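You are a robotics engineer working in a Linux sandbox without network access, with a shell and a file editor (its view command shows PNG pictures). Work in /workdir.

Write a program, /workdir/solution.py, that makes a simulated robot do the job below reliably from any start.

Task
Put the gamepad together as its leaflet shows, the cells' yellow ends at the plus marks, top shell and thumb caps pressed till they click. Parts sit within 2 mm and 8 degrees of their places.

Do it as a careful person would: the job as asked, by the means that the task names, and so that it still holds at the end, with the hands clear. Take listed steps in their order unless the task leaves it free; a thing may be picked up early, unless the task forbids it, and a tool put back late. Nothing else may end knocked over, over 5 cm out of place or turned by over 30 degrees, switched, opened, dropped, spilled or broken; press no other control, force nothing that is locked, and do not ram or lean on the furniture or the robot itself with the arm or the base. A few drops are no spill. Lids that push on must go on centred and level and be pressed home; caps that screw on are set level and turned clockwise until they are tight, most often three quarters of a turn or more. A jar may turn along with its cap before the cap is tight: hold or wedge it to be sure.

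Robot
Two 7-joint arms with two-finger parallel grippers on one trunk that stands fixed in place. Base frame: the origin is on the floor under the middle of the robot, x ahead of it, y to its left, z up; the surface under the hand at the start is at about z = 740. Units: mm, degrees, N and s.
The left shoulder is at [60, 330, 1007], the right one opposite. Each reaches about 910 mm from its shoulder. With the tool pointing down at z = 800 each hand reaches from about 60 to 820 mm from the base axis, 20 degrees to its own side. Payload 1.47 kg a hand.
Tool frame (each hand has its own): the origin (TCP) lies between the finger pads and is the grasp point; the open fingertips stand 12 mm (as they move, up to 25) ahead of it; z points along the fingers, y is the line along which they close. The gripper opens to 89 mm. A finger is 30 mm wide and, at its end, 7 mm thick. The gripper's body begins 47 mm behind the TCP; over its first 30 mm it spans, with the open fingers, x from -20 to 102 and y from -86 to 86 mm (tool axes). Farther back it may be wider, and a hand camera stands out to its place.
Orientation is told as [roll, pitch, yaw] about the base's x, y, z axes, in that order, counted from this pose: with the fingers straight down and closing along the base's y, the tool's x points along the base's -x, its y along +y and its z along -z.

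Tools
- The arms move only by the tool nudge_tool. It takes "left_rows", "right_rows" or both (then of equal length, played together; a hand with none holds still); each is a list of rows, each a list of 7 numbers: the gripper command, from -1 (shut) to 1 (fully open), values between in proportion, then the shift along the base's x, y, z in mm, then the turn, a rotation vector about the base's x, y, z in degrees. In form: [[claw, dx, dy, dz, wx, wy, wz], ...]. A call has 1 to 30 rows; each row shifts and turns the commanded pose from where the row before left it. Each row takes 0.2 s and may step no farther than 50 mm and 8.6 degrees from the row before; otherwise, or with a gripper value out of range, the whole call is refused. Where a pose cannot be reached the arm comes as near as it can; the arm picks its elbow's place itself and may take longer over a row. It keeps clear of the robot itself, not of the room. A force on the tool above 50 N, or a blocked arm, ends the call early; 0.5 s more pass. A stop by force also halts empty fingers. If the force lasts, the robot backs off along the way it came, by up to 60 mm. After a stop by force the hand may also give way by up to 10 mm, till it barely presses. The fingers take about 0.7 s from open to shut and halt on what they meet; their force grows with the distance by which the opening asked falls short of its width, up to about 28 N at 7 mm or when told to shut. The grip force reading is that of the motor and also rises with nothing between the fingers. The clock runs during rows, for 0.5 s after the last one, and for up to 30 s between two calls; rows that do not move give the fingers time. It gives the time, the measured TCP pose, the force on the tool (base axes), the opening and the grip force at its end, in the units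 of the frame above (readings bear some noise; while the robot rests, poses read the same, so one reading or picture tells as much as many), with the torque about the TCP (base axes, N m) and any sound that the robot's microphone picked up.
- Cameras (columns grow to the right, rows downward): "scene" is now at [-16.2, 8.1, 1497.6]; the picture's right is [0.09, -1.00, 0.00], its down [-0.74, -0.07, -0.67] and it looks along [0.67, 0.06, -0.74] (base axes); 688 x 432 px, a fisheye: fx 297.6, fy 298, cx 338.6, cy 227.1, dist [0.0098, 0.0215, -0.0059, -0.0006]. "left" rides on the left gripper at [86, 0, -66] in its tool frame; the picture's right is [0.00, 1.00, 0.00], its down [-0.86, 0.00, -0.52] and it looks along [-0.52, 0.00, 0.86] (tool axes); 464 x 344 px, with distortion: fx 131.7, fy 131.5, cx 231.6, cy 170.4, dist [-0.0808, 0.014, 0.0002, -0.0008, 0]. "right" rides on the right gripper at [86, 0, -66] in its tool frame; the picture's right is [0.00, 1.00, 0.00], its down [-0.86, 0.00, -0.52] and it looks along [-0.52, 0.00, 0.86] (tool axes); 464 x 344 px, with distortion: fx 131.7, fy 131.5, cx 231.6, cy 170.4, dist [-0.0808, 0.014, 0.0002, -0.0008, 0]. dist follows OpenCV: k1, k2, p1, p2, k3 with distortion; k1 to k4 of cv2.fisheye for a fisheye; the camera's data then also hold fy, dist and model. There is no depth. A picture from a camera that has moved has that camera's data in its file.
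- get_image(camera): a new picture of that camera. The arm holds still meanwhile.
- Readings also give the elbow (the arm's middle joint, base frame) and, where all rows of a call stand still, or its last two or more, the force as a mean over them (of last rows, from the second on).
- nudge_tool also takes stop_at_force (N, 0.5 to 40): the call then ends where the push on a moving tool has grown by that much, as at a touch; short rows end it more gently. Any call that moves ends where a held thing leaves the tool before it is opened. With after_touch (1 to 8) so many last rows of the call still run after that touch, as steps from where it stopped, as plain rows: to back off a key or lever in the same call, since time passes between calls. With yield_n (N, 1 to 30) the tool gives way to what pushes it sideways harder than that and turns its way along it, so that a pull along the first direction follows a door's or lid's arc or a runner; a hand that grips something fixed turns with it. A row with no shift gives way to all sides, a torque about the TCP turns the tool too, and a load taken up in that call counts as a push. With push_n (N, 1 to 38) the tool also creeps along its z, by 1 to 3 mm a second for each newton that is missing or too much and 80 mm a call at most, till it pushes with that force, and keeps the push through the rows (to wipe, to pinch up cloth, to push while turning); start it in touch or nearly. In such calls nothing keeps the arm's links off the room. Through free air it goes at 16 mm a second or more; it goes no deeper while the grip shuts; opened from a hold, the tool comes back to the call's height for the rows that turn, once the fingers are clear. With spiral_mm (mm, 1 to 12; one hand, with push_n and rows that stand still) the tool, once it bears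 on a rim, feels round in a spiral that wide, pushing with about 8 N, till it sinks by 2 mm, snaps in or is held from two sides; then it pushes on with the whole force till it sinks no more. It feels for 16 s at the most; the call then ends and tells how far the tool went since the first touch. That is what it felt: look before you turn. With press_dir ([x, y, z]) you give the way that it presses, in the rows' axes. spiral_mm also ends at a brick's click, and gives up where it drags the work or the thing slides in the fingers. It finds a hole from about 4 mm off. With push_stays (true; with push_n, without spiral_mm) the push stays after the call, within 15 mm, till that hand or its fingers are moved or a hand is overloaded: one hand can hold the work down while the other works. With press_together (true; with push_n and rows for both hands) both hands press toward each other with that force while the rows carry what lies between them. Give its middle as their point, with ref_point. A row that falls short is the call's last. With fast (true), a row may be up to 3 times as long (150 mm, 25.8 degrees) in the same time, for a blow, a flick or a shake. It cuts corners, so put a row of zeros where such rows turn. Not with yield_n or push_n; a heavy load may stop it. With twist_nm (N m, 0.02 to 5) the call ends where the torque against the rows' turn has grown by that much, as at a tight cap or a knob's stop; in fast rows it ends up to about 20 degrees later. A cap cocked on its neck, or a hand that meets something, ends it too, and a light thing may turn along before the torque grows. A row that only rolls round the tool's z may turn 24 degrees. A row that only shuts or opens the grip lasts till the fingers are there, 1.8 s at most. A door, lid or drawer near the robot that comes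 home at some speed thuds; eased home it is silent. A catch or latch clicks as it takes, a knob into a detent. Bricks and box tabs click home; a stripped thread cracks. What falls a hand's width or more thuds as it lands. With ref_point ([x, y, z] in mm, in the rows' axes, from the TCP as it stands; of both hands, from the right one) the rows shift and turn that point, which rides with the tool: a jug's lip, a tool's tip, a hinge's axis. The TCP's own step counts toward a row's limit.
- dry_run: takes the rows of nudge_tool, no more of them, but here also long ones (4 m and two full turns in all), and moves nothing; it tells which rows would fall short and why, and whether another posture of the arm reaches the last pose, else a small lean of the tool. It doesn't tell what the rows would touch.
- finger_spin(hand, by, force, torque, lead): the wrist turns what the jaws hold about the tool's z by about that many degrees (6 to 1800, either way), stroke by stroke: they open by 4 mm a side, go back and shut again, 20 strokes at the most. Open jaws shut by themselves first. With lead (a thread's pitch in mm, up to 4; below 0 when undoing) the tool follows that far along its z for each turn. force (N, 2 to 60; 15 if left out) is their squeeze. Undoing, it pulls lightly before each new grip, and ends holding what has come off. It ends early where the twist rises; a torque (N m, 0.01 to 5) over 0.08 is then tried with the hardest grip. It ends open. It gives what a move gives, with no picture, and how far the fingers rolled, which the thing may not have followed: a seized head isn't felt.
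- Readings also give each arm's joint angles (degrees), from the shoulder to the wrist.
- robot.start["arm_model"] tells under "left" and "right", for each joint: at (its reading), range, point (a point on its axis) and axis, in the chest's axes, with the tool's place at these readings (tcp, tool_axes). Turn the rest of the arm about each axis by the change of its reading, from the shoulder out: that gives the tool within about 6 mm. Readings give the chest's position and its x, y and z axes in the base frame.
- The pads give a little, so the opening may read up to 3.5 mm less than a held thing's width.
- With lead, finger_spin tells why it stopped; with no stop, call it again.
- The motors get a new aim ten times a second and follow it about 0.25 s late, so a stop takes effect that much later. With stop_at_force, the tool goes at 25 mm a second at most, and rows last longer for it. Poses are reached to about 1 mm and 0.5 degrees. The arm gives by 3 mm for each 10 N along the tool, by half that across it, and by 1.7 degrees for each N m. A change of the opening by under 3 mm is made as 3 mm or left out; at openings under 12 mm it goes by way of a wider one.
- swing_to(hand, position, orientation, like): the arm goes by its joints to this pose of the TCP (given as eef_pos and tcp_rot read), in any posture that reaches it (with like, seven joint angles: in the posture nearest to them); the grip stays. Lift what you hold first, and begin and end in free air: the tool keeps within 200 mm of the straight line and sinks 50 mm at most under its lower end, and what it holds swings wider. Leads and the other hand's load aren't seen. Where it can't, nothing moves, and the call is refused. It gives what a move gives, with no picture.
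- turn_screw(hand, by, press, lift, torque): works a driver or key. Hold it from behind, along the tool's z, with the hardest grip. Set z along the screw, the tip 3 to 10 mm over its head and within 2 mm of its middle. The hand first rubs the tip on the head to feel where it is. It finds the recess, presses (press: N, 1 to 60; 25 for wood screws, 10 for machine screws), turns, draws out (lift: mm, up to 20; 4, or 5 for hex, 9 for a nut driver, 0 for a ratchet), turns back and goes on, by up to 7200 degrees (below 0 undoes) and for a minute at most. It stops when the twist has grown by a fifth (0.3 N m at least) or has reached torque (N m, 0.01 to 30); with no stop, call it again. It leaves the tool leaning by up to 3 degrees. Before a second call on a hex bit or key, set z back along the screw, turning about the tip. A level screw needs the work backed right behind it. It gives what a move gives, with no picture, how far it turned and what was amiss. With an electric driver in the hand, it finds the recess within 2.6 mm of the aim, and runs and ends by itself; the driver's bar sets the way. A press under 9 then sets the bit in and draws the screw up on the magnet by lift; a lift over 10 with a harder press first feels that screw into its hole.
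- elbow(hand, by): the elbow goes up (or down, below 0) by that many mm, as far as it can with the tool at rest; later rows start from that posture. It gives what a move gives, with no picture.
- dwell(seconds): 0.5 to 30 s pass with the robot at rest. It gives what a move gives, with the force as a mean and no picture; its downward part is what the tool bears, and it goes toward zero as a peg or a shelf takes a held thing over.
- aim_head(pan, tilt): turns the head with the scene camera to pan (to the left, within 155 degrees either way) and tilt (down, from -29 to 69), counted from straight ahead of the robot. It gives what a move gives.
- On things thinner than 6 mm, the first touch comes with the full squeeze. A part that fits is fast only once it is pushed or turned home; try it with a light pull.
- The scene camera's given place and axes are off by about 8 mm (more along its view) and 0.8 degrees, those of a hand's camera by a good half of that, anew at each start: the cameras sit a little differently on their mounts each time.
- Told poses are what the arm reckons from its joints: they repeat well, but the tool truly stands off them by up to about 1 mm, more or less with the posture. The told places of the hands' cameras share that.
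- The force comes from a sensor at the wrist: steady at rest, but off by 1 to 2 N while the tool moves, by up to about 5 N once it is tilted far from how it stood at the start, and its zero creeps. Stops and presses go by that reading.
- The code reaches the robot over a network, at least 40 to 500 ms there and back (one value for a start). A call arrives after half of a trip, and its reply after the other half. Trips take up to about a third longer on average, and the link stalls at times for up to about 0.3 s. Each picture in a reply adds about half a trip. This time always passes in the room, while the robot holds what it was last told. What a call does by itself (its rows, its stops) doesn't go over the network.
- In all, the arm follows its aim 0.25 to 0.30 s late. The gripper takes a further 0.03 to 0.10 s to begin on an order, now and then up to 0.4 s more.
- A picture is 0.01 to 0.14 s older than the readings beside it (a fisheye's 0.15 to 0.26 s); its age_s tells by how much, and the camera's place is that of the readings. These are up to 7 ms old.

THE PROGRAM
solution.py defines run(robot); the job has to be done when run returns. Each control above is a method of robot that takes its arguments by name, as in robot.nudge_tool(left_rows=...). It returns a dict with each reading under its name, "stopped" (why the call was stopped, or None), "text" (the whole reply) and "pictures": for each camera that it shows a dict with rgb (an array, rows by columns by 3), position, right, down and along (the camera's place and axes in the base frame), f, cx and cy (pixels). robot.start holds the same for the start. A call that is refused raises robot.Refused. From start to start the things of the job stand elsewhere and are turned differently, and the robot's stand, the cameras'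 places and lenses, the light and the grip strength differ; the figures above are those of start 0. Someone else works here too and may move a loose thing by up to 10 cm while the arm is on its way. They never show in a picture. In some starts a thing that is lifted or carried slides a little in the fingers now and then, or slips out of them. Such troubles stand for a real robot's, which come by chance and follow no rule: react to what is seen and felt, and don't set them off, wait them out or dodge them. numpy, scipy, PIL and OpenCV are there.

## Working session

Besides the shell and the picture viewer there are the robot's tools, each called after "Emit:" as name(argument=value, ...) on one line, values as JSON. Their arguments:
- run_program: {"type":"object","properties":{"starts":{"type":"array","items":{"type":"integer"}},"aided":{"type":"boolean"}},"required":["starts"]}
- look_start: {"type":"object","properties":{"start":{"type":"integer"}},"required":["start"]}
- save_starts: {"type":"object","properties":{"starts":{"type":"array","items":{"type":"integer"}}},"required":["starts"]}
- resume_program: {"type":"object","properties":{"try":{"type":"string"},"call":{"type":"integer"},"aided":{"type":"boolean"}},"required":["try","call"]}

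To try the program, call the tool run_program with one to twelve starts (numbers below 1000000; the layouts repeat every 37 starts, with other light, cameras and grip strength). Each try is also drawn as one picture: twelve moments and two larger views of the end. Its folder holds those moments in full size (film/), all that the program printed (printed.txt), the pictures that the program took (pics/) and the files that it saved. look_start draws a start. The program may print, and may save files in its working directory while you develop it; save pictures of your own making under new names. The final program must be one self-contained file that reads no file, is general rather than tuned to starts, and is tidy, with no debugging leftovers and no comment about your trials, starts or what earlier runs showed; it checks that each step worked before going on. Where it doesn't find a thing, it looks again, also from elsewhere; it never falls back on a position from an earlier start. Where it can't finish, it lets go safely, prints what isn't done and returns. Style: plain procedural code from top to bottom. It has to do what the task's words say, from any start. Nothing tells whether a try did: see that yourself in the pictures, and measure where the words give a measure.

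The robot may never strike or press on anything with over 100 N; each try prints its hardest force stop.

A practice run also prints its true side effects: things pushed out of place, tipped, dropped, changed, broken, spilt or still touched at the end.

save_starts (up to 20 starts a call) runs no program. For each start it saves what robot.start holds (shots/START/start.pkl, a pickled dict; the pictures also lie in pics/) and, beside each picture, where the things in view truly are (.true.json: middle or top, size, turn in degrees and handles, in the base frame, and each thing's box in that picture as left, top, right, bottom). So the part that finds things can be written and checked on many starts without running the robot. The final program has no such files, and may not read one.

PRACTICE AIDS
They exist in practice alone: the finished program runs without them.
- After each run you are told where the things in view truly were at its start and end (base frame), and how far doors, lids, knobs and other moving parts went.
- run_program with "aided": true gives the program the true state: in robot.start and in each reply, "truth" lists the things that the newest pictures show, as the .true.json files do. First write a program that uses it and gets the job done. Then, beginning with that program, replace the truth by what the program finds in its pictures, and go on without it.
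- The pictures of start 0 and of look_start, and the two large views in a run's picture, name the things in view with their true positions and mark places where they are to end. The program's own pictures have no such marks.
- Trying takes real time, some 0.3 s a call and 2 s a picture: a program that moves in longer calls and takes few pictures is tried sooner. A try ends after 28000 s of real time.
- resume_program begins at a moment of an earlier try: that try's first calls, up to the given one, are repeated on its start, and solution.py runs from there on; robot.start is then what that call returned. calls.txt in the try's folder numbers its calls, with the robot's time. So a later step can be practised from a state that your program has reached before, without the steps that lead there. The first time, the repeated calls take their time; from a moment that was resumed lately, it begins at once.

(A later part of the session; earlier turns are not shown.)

Emit:
run_program(starts=[200,201,202,203,204,205,206,207,208,209,210,211])

```text
start 200: the program ran to its end; ended at 850 s after 412 calls; force stops 0; side effects: none; picture: runs/042_start200/film.png
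truly, at the start (base frame, mm): rumble motor middle [688.0, 226.0, 754.0], turned -87.0 degrees; battery cell middle [622.0, 197.0, 749.0], turned -87.0 degrees; rumble motor middle [691.0, 174.0, 754.0], turned -87.0 degrees; battery cell middle [582.0, 195.0, 749.0], turned -87.0 degrees; speaker middle [655.0, 198.0, 749.0], turned -87.0 degrees; gamepad board middle [766.0, 195.0, 755.0], turned -90.0 degrees; plug-in stick module middle [676.0, -129.0, 756.0], turned -87.0 degrees; plug-in stick module middle [679.0, -183.0, 756.0], turned -87.0 degrees; direction pad middle [554.0, -136.0, 754.0], turned -87.0 degrees; button pad middle [557.0, -190.0, 755.0], turned -87.0 degrees; menu key strip middle [615.0, -160.0, 754.0], turned -87.0 degrees; top shell middle [733.0, 14.0, 751.0], turned -94.0 degrees; red thumb cap middle [740.0, -126.0, 751.0], turned -87.0 degrees; red thumb cap middle [743.0, -178.0, 751.0], turned -87.0 degrees; green plug middle [541.0, -275.0, 746.0], turned -180.0 degrees; yellow plug middle [584.0, -275.0, 746.0], turned -180.0 degrees
truly, at the end (base frame, mm): gamepad board middle [597.0, 30.0, 766.0], turned -90.0 degrees; plug-in stick module middle [586.0, 50.0, 776.0], turned -90.0 degrees; plug-in stick module middle [586.0, 12.0, 776.0], turned -90.0 degrees; direction pad middle [605.0, 79.0, 775.0], turned -90.0 degrees; button pad middle [605.0, -19.0, 775.0], turned -90.0 degrees; menu key strip middle [613.0, 30.0, 774.0], turned -90.0 degrees; top shell middle [581.0, 30.0, 771.0], turned -90.0 degrees; green plug middle [541.0, -275.0, 746.0], turned -180.0 degrees; yellow plug middle [584.0, -275.0, 746.0], turned -180.0 degrees; red plug middle [627.0, -275.0, 746.0], turned -180.0 degrees; blue plug middle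 [670.0, -275.0, 746.0], turned -180.0 degrees; inner parts tray middle [634.0, 197.0, 744.0], turned -87.0 degrees; keys tray middle [649.0, -158.0, 744.0], turned -87.0 degrees; lower shell middle [581.0, 30.0, 758.0], turned -90.0 degrees; stick jig middle [788.0, -382.0, 785.0], turned -90.0 degrees; board rest middle [765.0, 195.0, 746.0], turned -90.0 degrees
The gamepad is together.

start 201: the program ran to its end; ended at 909 s after 456 calls; force stops 0; side effects: none; picture: runs/042_start201/film.png
truly, at the start (base frame, mm): rumble motor middle [673.0, 150.0, 754.0], turned -104.0 degrees; battery cell middle [601.0, 141.0, 749.0], turned -104.0 degrees; rumble motor middle [661.0, 99.0, 754.0], turned -104.0 degrees; battery cell middle [562.0, 150.0, 749.0], turned -104.0 degrees; gamepad board middle [776.0, 141.0, 755.0], turned -74.0 degrees; plug-in stick module middle [682.0, -218.0, 756.0], turned -91.0 degrees; plug-in stick module middle [682.0, -272.0, 756.0], turned -91.0 degrees; direction pad middle [560.0, -216.0, 754.0], turned -91.0 degrees; button pad middle [560.0, -270.0, 755.0], turned -91.0 degrees; menu key strip middle [620.0, -244.0, 754.0], turned -91.0 degrees; top shell middle [726.0, -63.0, 751.0], turned 157.0 degrees; red thumb cap middle [746.0, -220.0, 751.0], turned -91.0 degrees; red thumb cap middle [746.0, -272.0, 751.0], turned -91.0 degrees; inner parts tray middle [613.0, 138.0, 744.0], turned -104.0 degrees; green plug middle [541.0, -375.0, 746.0], turned -180.0 degrees; yellow plug middle [584.0, -375.0, 746.0], turned -180.0 degrees
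truly, at the end (base frame, mm): rumble motor middle [555.0, -12.0, 761.0], turned -91.0 degrees; rumble motor middle [555.0, -127.0, 761.0], turned -84.0 degrees; gamepad board middle [597.0, -69.0, 766.0], turned -90.0 degrees; plug-in stick module middle [586.0, -87.0, 776.0], turned -90.0 degrees; direction pad middle [605.0, -20.0, 775.0], turned -90.0 degrees; button pad middle [605.0, -118.0, 775.0], turned -90.0 degrees; menu key strip middle [613.0, -68.0, 774.0], turned -90.0 degrees; top shell middle [581.0, -69.0, 771.0], turned -90.0 degrees; red thumb cap middle [586.0, -48.0, 788.0], turned -92.0 degrees; red thumb cap middle [586.0, -86.0, 788.0], turned -90.0 degrees; green plug middle [541.0, -375.0, 746.0], turned -180.0 degrees; yellow plug middle [584.0, -375.0, 746.0], turned -180.0 degrees; red plug middle [627.0, -375.0, 746.0], turned -180.0 degrees; blue plug middle [670.0, -375.0, 746.0], turned -180.0 degrees; keys tray middle [654.0, -244.0, 744.0], turned -91.0 degrees; inner parts tray middle [613.0, 138.0, 744.0], turned -104.0 degrees
The gamepad is together.

start 202: the program ran to its end; ended at 669 s after 374 calls; force stops 0; side effects: none; picture: runs/042_start202/film.png
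truly, at the start (base frame, mm): rumble motor middle [601.0, 306.0, 754.0], turned -93.0 degrees; battery cell middle [531.0, 284.0, 749.0], turned -93.0 degrees; rumble motor middle [598.0, 254.0, 754.0], turned -93.0 degrees; battery cell middle [491.0, 286.0, 749.0], turned -93.0 degrees; speaker middle [565.0, 282.0, 749.0], turned -93.0 degrees; gamepad board middle [707.0, 245.0, 755.0], turned -82.0 degrees; plug-in stick module middle [652.0, -85.0, 756.0], turned -99.0 degrees; plug-in stick module middle [643.0, -139.0, 756.0], turned -99.0 degrees; direction pad middle [531.0, -67.0, 754.0], turned -99.0 degrees; button pad middle [523.0, -120.0, 755.0], turned -99.0 degrees; menu key strip middle [586.0, -102.0, 754.0], turned -99.0 degrees; top shell middle [698.0, 82.0, 751.0], turned -89.0 degrees; inner parts tray middle [543.0, 283.0, 744.0], turned -93.0 degrees; green plug middle [491.0, -225.0, 746.0], turned 180.0 degrees; lower shell middle [530.0, 80.0, 758.0], turned -90.0 degrees; yellow plug middle [534.0, -225.0, 746.0], turned 180.0 degrees
truly, at the end (base frame, mm): gamepad board middle [546.0, 79.0, 766.0], turned -90.0 degrees; plug-in stick module middle [536.0, 61.0, 776.0], turned -90.0 degrees; plug-in stick module middle [535.0, 98.0, 776.0], turned -90.0 degrees; direction pad middle [554.0, 128.0, 775.0], turned -90.0 degrees; button pad middle [555.0, 31.0, 775.0], turned -90.0 degrees; menu key strip middle [563.0, 80.0, 774.0], turned -90.0 degrees; top shell middle [531.0, 80.0, 771.0], turned -90.0 degrees; green plug middle [491.0, -225.0, 746.0], turned 180.0 degrees; inner parts tray middle [543.0, 283.0, 744.0], turned -93.0 degrees; yellow plug middle [534.0, -225.0, 746.0], turned 180.0 degrees; red plug middle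 [577.0, -225.0, 746.0], turned 180.0 degrees; blue plug middle [620.0, -225.0, 746.0], turned 180.0 degrees; lower shell middle [531.0, 80.0, 758.0], turned -90.0 degrees; board rest middle [706.0, 246.0, 746.0], turned -82.0 degrees; stick jig middle [738.0, -332.0, 785.0], turned -90.0 degrees; keys tray middle [620.0, -108.0, 744.0], turned -99.0 degrees
The gamepad is together.

start 203: the program ran to its end; ended at 893 s after 404 calls; force stops 0; side effects: none; picture: runs/042_start203/film.png
truly, at the start (base frame, mm): rumble motor middle [642.0, 208.0, 754.0], turned -88.0 degrees; battery cell middle [575.0, 180.0, 749.0], turned -88.0 degrees; rumble motor middle [644.0, 156.0, 754.0], turned -88.0 degrees; battery cell middle [535.0, 179.0, 749.0], turned -88.0 degrees; speaker middle [609.0, 181.0, 749.0], turned -88.0 degrees; gamepad board middle [749.0, 214.0, 755.0], turned -87.0 degrees; plug-in stick module middle [712.0, -167.0, 756.0], turned -94.0 degrees; plug-in stick module middle [708.0, -221.0, 756.0], turned -94.0 degrees; direction pad middle [591.0, -157.0, 754.0], turned -94.0 degrees; button pad middle [587.0, -211.0, 755.0], turned -94.0 degrees; menu key strip middle [649.0, -189.0, 754.0], turned -94.0 degrees; top shell middle [729.0, -31.0, 751.0], turned -169.0 degrees; inner parts tray middle [587.0, 180.0, 744.0], turned -88.0 degrees; green plug middle [541.0, -325.0, 746.0], turned -180.0 degrees; lower shell middle [580.0, -20.0, 758.0], turned -90.0 degrees; yellow plug middle [584.0, -325.0, 746.0], turned -180.0 degrees
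truly, at the end (base frame, mm): rumble motor middle [555.0, -77.0, 761.0], turned -91.0 degrees; rumble motor middle [555.0, 38.0, 761.0], turned -90.0 degrees; gamepad board middle [596.0, -20.0, 766.0], turned -90.0 degrees; top shell middle [581.0, -19.0, 771.0], turned -90.0 degrees; green plug middle [541.0, -325.0, 746.0], turned -180.0 degrees; yellow plug middle [584.0, -325.0, 746.0], turned -180.0 degrees; red plug middle [627.0, -325.0, 746.0], turned -180.0 degrees; inner parts tray middle [587.0, 180.0, 744.0], turned -88.0 degrees; blue plug middle [670.0, -325.0, 746.0], turned -180.0 degrees; keys tray middle [682.0, -191.0, 744.0], turned -94.0 degrees; board rest middle [749.0, 214.0, 746.0], turned -87.0 degrees; lower shell middle [581.0, -19.0, 758.0], turned -90.0 degrees; stick jig middle [788.0, -432.0, 785.0], turned -90.0 degrees
The gamepad is together.

start 204: the program ran to its end; ended at 722 s after 359 calls; force stops 0; side effects: none; picture: runs/042_start204/film.png
truly, at the start (base frame, mm): rumble motor middle [639.0, 311.0, 754.0], turned -81.0 degrees; battery cell middle [576.0, 275.0, 749.0], turned -81.0 degrees; rumble motor middle [647.0, 260.0, 754.0], turned -81.0 degrees; battery cell middle [536.0, 269.0, 749.0], turned -81.0 degrees; speaker middle [610.0, 280.0, 749.0], turned -81.0 degrees; gamepad board middle [758.0, 296.0, 755.0], turned -84.0 degrees; plug-in stick module middle [654.0, -78.0, 756.0], turned -87.0 degrees; plug-in stick module middle [657.0, -132.0, 756.0], turned -87.0 degrees; direction pad middle [532.0, -84.0, 754.0], turned -87.0 degrees; button pad middle [535.0, -138.0, 755.0], turned -87.0 degrees; menu key strip middle [593.0, -108.0, 754.0], turned -87.0 degrees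; top shell middle [702.0, 105.0, 751.0], turned -89.0 degrees; red thumb cap middle [718.0, -76.0, 751.0], turned -87.0 degrees; red thumb cap middle [721.0, -128.0, 751.0], turned -87.0 degrees; green plug middle [541.0, -225.0, 746.0], turned 180.0 degrees; yellow plug middle [584.0, -225.0, 746.0], turned 180.0 degrees
truly, at the end (base frame, mm): gamepad board middle [597.0, 80.0, 766.0], turned -90.0 degrees; plug-in stick module middle [586.0, 61.0, 776.0], turned -90.0 degrees; plug-in stick module middle [586.0, 100.0, 776.0], turned -90.0 degrees; direction pad middle [605.0, 129.0, 775.0], turned -90.0 degrees; button pad middle [605.0, 31.0, 775.0], turned -90.0 degrees; menu key strip middle [613.0, 80.0, 774.0], turned -90.0 degrees; top shell middle [581.0, 80.0, 771.0], turned -90.0 degrees; green plug middle [541.0, -225.0, 746.0], turned 180.0 degrees; inner parts tray middle [588.0, 277.0, 744.0], turned -81.0 degrees; yellow plug middle [584.0, -225.0, 746.0], turned 180.0 degrees; red plug middle [627.0, -225.0, 746.0], turned 180.0 degrees; blue plug middle [670.0, -225.0, 746.0], turned 180.0 degrees; lower shell middle [581.0, 80.0, 758.0], turned -90.0 degrees; keys tray middle [627.0, -106.0, 744.0], turned -87.0 degrees; board rest middle [757.0, 297.0, 746.0], turned -84.0 degrees; stick jig middle [788.0, -332.0, 785.0], turned -90.0 degrees
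The gamepad is together.

start 205: the program ran to its end; ended at 712 s after 358 calls; force stops 0; side effects: none; picture: runs/042_start205/film.png
truly, at the start (base frame, mm): rumble motor middle [611.0, 222.0, 754.0], turned -83.0 degrees; battery cell middle [546.0, 189.0, 749.0], turned -83.0 degrees; rumble motor middle [617.0, 171.0, 754.0], turned -83.0 degrees; battery cell middle [506.0, 184.0, 749.0], turned -83.0 degrees; speaker middle [580.0, 193.0, 749.0], turned -83.0 degrees; gamepad board middle [709.0, 171.0, 755.0], turned -92.0 degrees; plug-in stick module middle [621.0, -153.0, 756.0], turned -89.0 degrees; plug-in stick module middle [623.0, -207.0, 756.0], turned -89.0 degrees; direction pad middle [499.0, -156.0, 754.0], turned -89.0 degrees; button pad middle [501.0, -210.0, 755.0], turned -89.0 degrees; menu key strip middle [560.0, -182.0, 754.0], turned -89.0 degrees; top shell middle [693.0, 5.0, 751.0], turned 98.0 degrees; red thumb cap middle [685.0, -153.0, 751.0], turned -89.0 degrees; red thumb cap middle [687.0, -205.0, 751.0], turned -89.0 degrees; green plug middle [491.0, -325.0, 746.0], turned -180.0 degrees; yellow plug middle [534.0, -325.0, 746.0], turned -180.0 degrees
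truly, at the end (base frame, mm): gamepad board middle [547.0, -20.0, 766.0], turned -90.0 degrees; plug-in stick module middle [535.0, -1.0, 776.0], turned -90.0 degrees; plug-in stick module middle [536.0, -38.0, 776.0], turned -90.0 degrees; direction pad middle [554.0, 29.0, 775.0], turned -90.0 degrees; button pad middle [555.0, -69.0, 775.0], turned -90.0 degrees; menu key strip middle [563.0, -19.0, 774.0], turned -90.0 degrees; top shell middle [531.0, -20.0, 771.0], turned -90.0 degrees; red thumb cap middle [535.0, 0.0, 788.0], turned -89.0 degrees; red thumb cap middle [536.0, -37.0, 788.0], turned -89.0 degrees; green plug middle [491.0, -325.0, 746.0], turned -180.0 degrees; yellow plug middle [534.0, -325.0, 746.0], turned -180.0 degrees; red plug middle [577.0, -325.0, 746.0], turned -180.0 degrees; blue plug middle [620.0, -325.0, 746.0], turned -180.0 degrees; inner parts tray middle [558.0, 190.0, 744.0], turned -83.0 degrees; keys tray middle [594.0, -181.0, 744.0], turned -89.0 degrees; stick jig middle [738.0, -432.0, 785.0], turned -90.0 degrees
The gamepad is together.

start 206: the program ran to its end; ended at 833 s after 386 calls; force stops 0; side effects: none; picture: runs/042_start206/film.png
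truly, at the start (base frame, mm): rumble motor middle [723.0, 236.0, 754.0], turned -93.0 degrees; battery cell middle [654.0, 214.0, 749.0], turned -93.0 degrees; rumble motor middle [720.0, 184.0, 754.0], turned -93.0 degrees; battery cell middle [614.0, 217.0, 749.0], turned -93.0 degrees; gamepad board middle [816.0, 181.0, 755.0], turned -82.0 degrees; plug-in stick module middle [708.0, -143.0, 756.0], turned -93.0 degrees; plug-in stick module middle [705.0, -197.0, 756.0], turned -93.0 degrees; direction pad middle [586.0, -137.0, 754.0], turned -93.0 degrees; button pad middle [583.0, -191.0, 755.0], turned -93.0 degrees; menu key strip middle [645.0, -167.0, 754.0], turned -93.0 degrees; top shell middle [775.0, -11.0, 751.0], turned -89.0 degrees; green plug middle [591.0, -275.0, 746.0], turned -180.0 degrees; yellow plug middle [634.0, -275.0, 746.0], turned -180.0 degrees; keys tray middle [679.0, -169.0, 744.0], turned -93.0 degrees; inner parts tray middle [666.0, 213.0, 744.0], turned -93.0 degrees; red plug middle [677.0, -275.0, 746.0], turned -180.0 degrees
truly, at the end (base frame, mm): rumble motor middle [605.0, -27.0, 761.0], turned -88.0 degrees; rumble motor middle [605.0, 88.0, 761.0], turned -91.0 degrees; gamepad board middle [647.0, 31.0, 766.0], turned -90.0 degrees; top shell middle [631.0, 31.0, 771.0], turned -90.0 degrees; green plug middle [591.0, -275.0, 746.0], turned -180.0 degrees; yellow plug middle [634.0, -275.0, 746.0], turned -180.0 degrees; red plug middle [677.0, -275.0, 746.0], turned -180.0 degrees; inner parts tray middle [666.0, 213.0, 744.0], turned -93.0 degrees; blue plug middle [720.0, -275.0, 746.0], turned -180.0 degrees; keys tray middle [679.0, -169.0, 744.0], turned -93.0 degrees; lower shell middle [631.0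, 31.0, 758.0], turned -90.0 degrees; stick jig middle [838.0, -382.0, 785.0], turned -90.0 degrees; board rest middle [815.0, 182.0, 746.0], turned -82.0 degrees
The gamepad is together.

start 207: the program ran to its end; ended at 752 s after 399 calls; force stops 0; side effects: none; picture: runs/042_start207/film.png
truly, at the start (base frame, mm): rumble motor middle [633.0, 212.0, 754.0], turned -74.0 degrees; battery cell middle [575.0, 168.0, 749.0], turned -74.0 degrees; rumble motor middle [647.0, 162.0, 754.0], turned -74.0 degrees; battery cell middle [536.0, 157.0, 749.0], turned -74.0 degrees; speaker middle [608.0, 177.0, 749.0], turned -74.0 degrees; gamepad board middle [760.0, 152.0, 755.0], turned -88.0 degrees; plug-in stick module middle [673.0, -173.0, 756.0], turned -89.0 degrees; plug-in stick module middle [674.0, -227.0, 756.0], turned -89.0 degrees; direction pad middle [551.0, -175.0, 754.0], turned -89.0 degrees; button pad middle [552.0, -229.0, 755.0], turned -89.0 degrees; menu key strip middle [611.0, -201.0, 754.0], turned -89.0 degrees; top shell middle [765.0, -36.0, 751.0], turned -83.0 degrees; red thumb cap middle [737.0, -173.0, 751.0], turned -89.0 degrees; red thumb cap middle [738.0, -225.0, 751.0], turned -89.0 degrees; inner parts tray middle [586.0, 171.0, 744.0], turned -74.0 degrees; lower shell middle [580.0, -20.0, 758.0], turned -90.0 degrees
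truly, at the end (base frame, mm): rumble motor middle [554.0, 37.0, 761.0], turned -89.0 degrees; rumble motor middle [554.0, -78.0, 761.0], turned -90.0 degrees; gamepad board middle [596.0, -21.0, 766.0], turned -90.0 degrees; top shell middle [580.0, -20.0, 771.0], turned -90.0 degrees; green plug middle [541.0, -325.0, 746.0], turned -180.0 degrees; yellow plug middle [584.0, -325.0, 746.0], turned -180.0 degrees; red plug middle [627.0, -325.0, 746.0], turned -180.0 degrees; inner parts tray middle [586.0, 171.0, 744.0], turned -74.0 degrees; blue plug middle [670.0, -325.0, 746.0], turned -180.0 degrees; keys tray middle [645.0, -200.0, 744.0], turned -89.0 degrees; lower shell middle [580.0, -20.0, 758.0], turned -90.0 degrees; stick jig middle [788.0, -432.0, 785.0], turned -90.0 degrees; board rest middle [759.0, 152.0, 746.0], turned -88.0 degrees
The gamepad is together.

start 208: the program ran to its end; ended at 766 s after 372 calls; force stops 0; side effects: none; picture: runs/042_start208/film.png
truly, at the start (base frame, mm): rumble motor middle [615.0, 254.0, 754.0], turned -80.0 degrees; battery cell middle [553.0, 216.0, 749.0], turned -80.0 degrees; rumble motor middle [624.0, 202.0, 754.0], turned -80.0 degrees; battery cell middle [513.0, 209.0, 749.0], turned -80.0 degrees; speaker middle [586.0, 222.0, 749.0], turned -80.0 degrees; gamepad board middle [724.0, 254.0, 755.0], turned -79.0 degrees; plug-in stick module middle [665.0, -129.0, 756.0], turned -88.0 degrees; plug-in stick module middle [667.0, -182.0, 756.0], turned -88.0 degrees; direction pad middle [543.0, -133.0, 754.0], turned -88.0 degrees; button pad middle [545.0, -186.0, 755.0], turned -88.0 degrees; menu key strip middle [604.0, -158.0, 754.0], turned -88.0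 degrees; top shell middle [710.0, 51.0, 751.0], turned 88.0 degrees; red thumb cap middle [729.0, -127.0, 751.0], turned -88.0 degrees; red thumb cap middle [731.0, -179.0, 751.0], turned -88.0 degrees; yellow plug middle [534.0, -275.0, 746.0], turned -180.0 degrees; green plug middle [491.0, -275.0, 746.0], turned -180.0 degrees
truly, at the end (base frame, mm): gamepad board middle [547.0, 30.0, 766.0], turned -90.0 degrees; plug-in stick module middle [536.0, 50.0, 776.0], turned -90.0 degrees; plug-in stick module middle [536.0, 12.0, 776.0], turned -90.0 degrees; direction pad middle [555.0, 79.0, 775.0], turned -90.0 degrees; button pad middle [555.0, -18.0, 775.0], turned -90.0 degrees; menu key strip middle [563.0, 30.0, 774.0], turned -89.0 degrees; top shell middle [531.0, 30.0, 771.0], turned -90.0 degrees; green plug middle [491.0, -275.0, 746.0], turned -180.0 degrees; yellow plug middle [534.0, -275.0, 746.0], turned -180.0 degrees; red plug middle [577.0, -275.0, 746.0], turned -180.0 degrees; inner parts tray middle [564.0, 218.0, 744.0], turned -80.0 degrees; blue plug middle [620.0, -275.0, 746.0], turned -180.0 degrees; keys tray middle [638.0, -156.0, 744.0], turned -88.0 degrees; stick jig middle [738.0, -382.0, 785.0], turned -90.0 degrees; board rest middle [723.0, 255.0, 746.0], turned -79.0 degrees; lower shell middle [531.0, 30.0, 758.0], turned -90.0 degrees
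The gamepad is together.

start 209: the program ran to its end; ended at 747 s after 401 calls; force stops 0; side effects: none; picture: runs/042_start209/film.png
truly, at the start (base frame, mm): rumble motor middle [681.0, 170.0, 754.0], turned -94.0 degrees; battery cell middle [611.0, 149.0, 749.0], turned -94.0 degrees; rumble motor middle [677.0, 118.0, 754.0], turned -94.0 degrees; battery cell middle [571.0, 152.0, 749.0], turned -94.0 degrees; speaker middle [645.0, 147.0, 749.0], turned -94.0 degrees; gamepad board middle [758.0, 129.0, 755.0], turned -90.0 degrees; plug-in stick module middle [700.0, -166.0, 756.0], turned -94.0 degrees; plug-in stick module middle [696.0, -220.0, 756.0], turned -94.0 degrees; direction pad middle [578.0, -157.0, 754.0], turned -94.0 degrees; button pad middle [575.0, -211.0, 755.0], turned -94.0 degrees; menu key strip middle [636.0, -188.0, 754.0], turned -94.0 degrees; top shell middle [755.0, -30.0, 751.0], turned -90.0 degrees; red thumb cap middle [764.0, -171.0, 751.0], turned -94.0 degrees; red thumb cap middle [760.0, -223.0, 751.0], turned -94.0 degrees; green plug middle [541.0, -325.0, 746.0], turned -180.0 degrees; yellow plug middle [584.0, -325.0, 746.0], turned -180.0 degrees
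truly, at the end (base frame, mm): rumble motor middle [555.0, -77.0, 761.0], turned -92.0 degrees; rumble motor middle [555.0, 38.0, 761.0], turned -94.0 degrees; gamepad board middle [597.0, -19.0, 766.0], turned -90.0 degrees; plug-in stick module middle [586.0, 1.0, 776.0], turned -90.0 degrees; direction pad middle [605.0, 30.0, 775.0], turned -90.0 degrees; button pad middle [605.0, -68.0, 775.0], turned -90.0 degrees; menu key strip middle [613.0, -18.0, 774.0], turned -90.0 degrees; top shell middle [581.0, -19.0, 771.0], turned -90.0 degrees; red thumb cap middle [586.0, 2.0, 788.0], turned -94.0 degrees; red thumb cap middle [586.0, -36.0, 788.0], turned -95.0 degrees; green plug middle [541.0, -325.0, 746.0], turned -180.0 degrees; yellow plug middle [584.0, -325.0, 746.0], turned -180.0 degrees; red plug middle [627.0, -325.0, 746.0], turned -180.0 degrees; blue plug middle [670.0, -325.0, 746.0], turned -180.0 degrees; inner parts tray middle [623.0, 148.0, 744.0], turned -94.0 degrees; keys tray middle [670.0, -191.0, 744.0], turned -94.0 degrees
The gamepad is together.

start 210: the program ran to its end; ended at 821 s after 419 calls; force stops 0; side effects: none; picture: runs/042_start210/film.png
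truly, at the start (base frame, mm): rumble motor middle [694.0, 120.0, 754.0], turned -95.0 degrees; battery cell middle [624.0, 100.0, 749.0], turned -95.0 degrees; rumble motor middle [690.0, 68.0, 754.0], turned -95.0 degrees; battery cell middle [584.0, 103.0, 749.0], turned -95.0 degrees; gamepad board middle [783.0, 55.0, 755.0], turned -99.0 degrees; plug-in stick module middle [714.0, -266.0, 756.0], turned -89.0 degrees; plug-in stick module middle [715.0, -320.0, 756.0], turned -89.0 degrees; direction pad middle [592.0, -268.0, 754.0], turned -89.0 degrees; button pad middle [593.0, -322.0, 755.0], turned -89.0 degrees; menu key strip middle [653.0, -294.0, 754.0], turned -89.0 degrees; top shell middle [781.0, -111.0, 751.0], turned -91.0 degrees; inner parts tray middle [636.0, 99.0, 744.0], turned -95.0 degrees; green plug middle [591.0, -425.0, 746.0], turned -180.0 degrees; lower shell middle [630.0, -120.0, 758.0], turned -90.0 degrees
truly, at the end (base frame, mm): rumble motor middle [604.0, -177.0, 761.0], turned -91.0 degrees; rumble motor middle [604.0, -62.0, 761.0], turned -90.0 degrees; gamepad board middle [647.0, -119.0, 766.0], turned -90.0 degrees; button pad middle [655.0, -168.0, 775.0], turned -89.0 degrees; top shell middle [631.0, -120.0, 771.0], turned -89.0 degrees; green plug middle [591.0, -425.0, 746.0], turned -180.0 degrees; yellow plug middle [634.0, -425.0, 746.0], turned -180.0 degrees; red plug middle [677.0, -425.0, 746.0], turned -180.0 degrees; keys tray middle [687.0, -293.0, 744.0], turned -89.0 degrees; lower shell middle [631.0, -120.0, 758.0], turned -90.0 degrees; blue plug middle [720.0, -425.0, 746.0], turned -180.0 degrees; inner parts tray middle [636.0, 99.0, 744.0], turned -95.0 degrees
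The gamepad is together.

start 211: the program ran to its end; ended at 645 s after 358 calls; force stops 0; side effects: none; picture: runs/042_start211/film.png
truly, at the start (base frame, mm): rumble motor middle [602.0, 219.0, 754.0], turned -93.0 degrees; battery cell middle [532.0, 197.0, 749.0], turned -93.0 degrees; rumble motor middle [598.0, 167.0, 754.0], turned -93.0 degrees; battery cell middle [492.0, 199.0, 749.0], turned -93.0 degrees; speaker middle [566.0, 195.0, 749.0], turned -93.0 degrees; gamepad board middle [696.0, 219.0, 755.0], turned -82.0 degrees; plug-in stick module middle [648.0, -133.0, 756.0], turned -97.0 degrees; plug-in stick module middle [641.0, -187.0, 756.0], turned -97.0 degrees; direction pad middle [526.0, -119.0, 754.0], turned -97.0 degrees; button pad middle [520.0, -173.0, 755.0], turned -97.0 degrees; menu key strip middle [583.0, -153.0, 754.0], turned -97.0 degrees; top shell middle [697.0, 13.0, 751.0], turned -88.0 degrees; red thumb cap middle [711.0, -141.0, 751.0], turned -97.0 degrees; red thumb cap middle [705.0, -193.0, 751.0], turned -97.0 degrees; green plug middle [491.0, -275.0, 746.0], turned -180.0 degrees; inner parts tray middle [544.0, 196.0, 744.0], turned -93.0 degrees
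truly, at the end (base frame, mm): gamepad board middle [547.0, 30.0, 766.0], turned -90.0 degrees; plug-in stick module middle [536.0, 50.0, 776.0], turned -90.0 degrees; plug-in stick module middle [536.0, 12.0, 776.0], turned -90.0 degrees; direction pad middle [555.0, 80.0, 775.0], turned -90.0 degrees; button pad middle [555.0, -18.0, 775.0], turned -90.0 degrees; menu key strip middle [563.0, 31.0, 774.0], turned -90.0 degrees; top shell middle [531.0, 30.0, 771.0], turned -90.0 degrees; green plug middle [491.0, -275.0, 746.0], turned -180.0 degrees; yellow plug middle [534.0, -275.0, 746.0], turned -180.0 degrees; red plug middle [577.0, -275.0, 746.0], turned -180.0 degrees; inner parts tray middle [544.0, 196.0, 744.0], turned -93.0 degrees; blue plug middle [620.0, -275.0, 746.0], turned -180.0 degrees; keys tray middle [617.0, -157.0, 744.0], turned -97.0 degrees; board rest middle [695.0, 219.0, 746.0], turned -82.0 degrees; stick jig middle [738.0, -382.0, 785.0], turned -90.0 degrees; lower shell middle [531.0, 30.0, 758.0], turned -90.0 degrees
The gamepad is together.
```

```bash
cd /workdir && export OMP_NUM_THREADS=1 && python3 dev/ver.py 042 /tmp/ver.png; ls /tmp/ver*.png; head -5 runs/042_start201/calls.txt | cut -c1-250; for r in runs/042_*; do echo $r snaps $(grep -ci "snap\|click" $r/calls.txt) thud $(grep -ci "thud" $r/calls.txt) left $(grep -ci "left the tool" $r/calls.txt); done; ls runs/042_start201
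```

```text
/tmp/ver0.png
/tmp/ver1.png
/tmp/ver_all.png
1 1.2 s nudge_tool
2 3.2 s swing_to
3 4.3 s nudge_tool
4 6.5 s swing_to
5 8.7 s nudge_tool
runs/042_start200 snaps 0 thud 0 left 0
runs/042_start201 snaps 0 thud 0 left 0
runs/042_start202 snaps 0 thud 0 left 0
runs/042_start203 snaps 0 thud 0 left 0
runs/042_start204 snaps 0 thud 0 left 0
runs/042_start205 snaps 0 thud 0 left 0
runs/042_start206 snaps 0 thud 0 left 0
runs/042_start207 snaps 0 thud 0 left 0
runs/042_start208 snaps 0 thud 0 left 0
runs/042_start209 snaps 0 thud 0 left 0
runs/042_start210 snaps 0 thud 0 left 0
runs/042_start211 snaps 0 thud 0 left 0
calls.txt
film
film.png
pics
printed.txt
solution.pyTraceback (most recent call last):
  File "/workdir/dev/ver.py", line 21, in <module>
    a=min(over[max(k-3,0):k],key=lambda o:near(*o,(25,-20)))
ValueError: min() iterable argument is empty
```

```bash
cd /workdir && cat dev/ver.py && cmp solution.py /tmp/solution_042.py && echo same && ls -d tries/* 2>/dev/null | tail -20; ls
```

```text
# usage: ver.py run out.png : top views of the stages of each (clean) try: inner parts, keys, the end
import sys,glob,json,os,numpy as np,cv2
def top(f,c,z,half=(62,88),px=2.2):
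    j=json.load(open(f[:-4]+'.json'));im=cv2.imread(f)
    u,v=np.meshgrid(np.arange(-half[1],half[1],1/px),np.arange(-half[0],half[0],1/px))
    P=np.dstack([c[0]-v,c[1]-u,np.full(u.shape,z)])-j['position'];R=np.array([j['right'],j['down'],j['along']])
    K=np.array([[j['f'],0,j['cx']],[0,j['fy'],j['cy']],[0,0,1]]);Q=(P@R.T).reshape(-1,1,3)
    if j['model']=='fisheye': p=cv2.fisheye.projectPoints(Q,np.zeros(3),np.zeros(3),K,np.array(j['dist']))[0]
    else: p=cv2.projectPoints(Q,np.zeros(3),np.zeros(3),K,np.array(j['dist'],float))[0]
    return cv2.remap(im,p.reshape(*u.shape,2).astype(np.float32),None,cv2.INTER_CUBIC)
rows=[]
for run in sorted(glob.glob(f'/workdir/runs/{sys.argv[1]}*')):
    pics=[(f,np.array(json.load(open(f[:-4]+'.json'))['position'])) for f in sorted(glob.glob(run+'/pics/*.png')) if not f.split('/')[-1].startswith('000')]
    x,y=pics[8][1][:2];c=np.median([p[:2] for f,p in pics[7:12]],0)
    c=np.array([min((530.5,580.5,630.5,680.5),key=lambda a:abs(a-c[0])),min((-69.5,-19.5,30.5,80.5),key=lambda a:abs(a-c[1]))])
    over=[(f,p) for f,p in pics[15:] if abs(p[0]-c[0])<45 and abs(p[1]-c[1])<75 and p[2]>860]
    def white(f): t=top(f,c,781,(20,30),1).astype(float);return t.min(2).mean()/np.percentile(cv2.imread(f)[:228].min(2),88)
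    def green(f): t=top(f,c+(16,0),764,(18,55),1).astype(float);return np.mean(t[...,1]>1.25*t[...,2])
    near=lambda f,p,d:np.hypot(*(p[:2]-c-d))
    k=next((i for i,(f,p) in enumerate(over) if green(f)>0.12),len(over))
    a=min(over[max(k-3,0):k],key=lambda o:near(*o,(25,-20)))
    m=next((i for i,(f,p) in enumerate(over) if i>k and white(f)>0.6),len(over))
    b=min(over[max(m-3,k):m] or over[-1:],key=lambda o:near(*o,(0,-10)))
    last=over[-1]
    row=np.vstack([top(a[0],c,756),top(b[0],c,775),top(last[0],c,785)])
    cv2.putText(row,run.split('start')[-1],(4,18),0,0.7,(0,255,255),2);rows.append(row)
while len(rows)%5: rows.append(np.zeros_like(rows[0]))
for i in range(0,len(rows),5): cv2.imwrite(sys.argv[2].replace('.png',f'{i//5}.png'),np.hstack(rows[i:i+5]))
same
__pycache__
build.py
dev
pics
runs
shots
solution.py
src
start0
```

```bash
cd /workdir && export OMP_NUM_THREADS=1 && sed -i 's/a=min(over\[max(k-3,0):k\],key/a=min(over[max(k-3,0):k] or over[:1],key/' dev/ver.py && rm -f /tmp/ver?.png && python3 dev/ver.py 042 /tmp/ver.png; ls -la /tmp/ver?.png; ls runs | tail -14
```

```text
-rw-r--r-- 1 agent agent 1945714 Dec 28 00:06 /tmp/ver0.png
-rw-r--r-- 1 agent agent 1968634 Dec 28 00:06 /tmp/ver1.png
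-rw-r--r-- 1 agent agent  658508 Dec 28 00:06 /tmp/ver2.png
041_start149
041_start150
042_start200
042_start201
042_start202
042_start203
042_start204
042_start205
042_start206
042_start207
042_start208
042_start209
042_start210
042_start211
```

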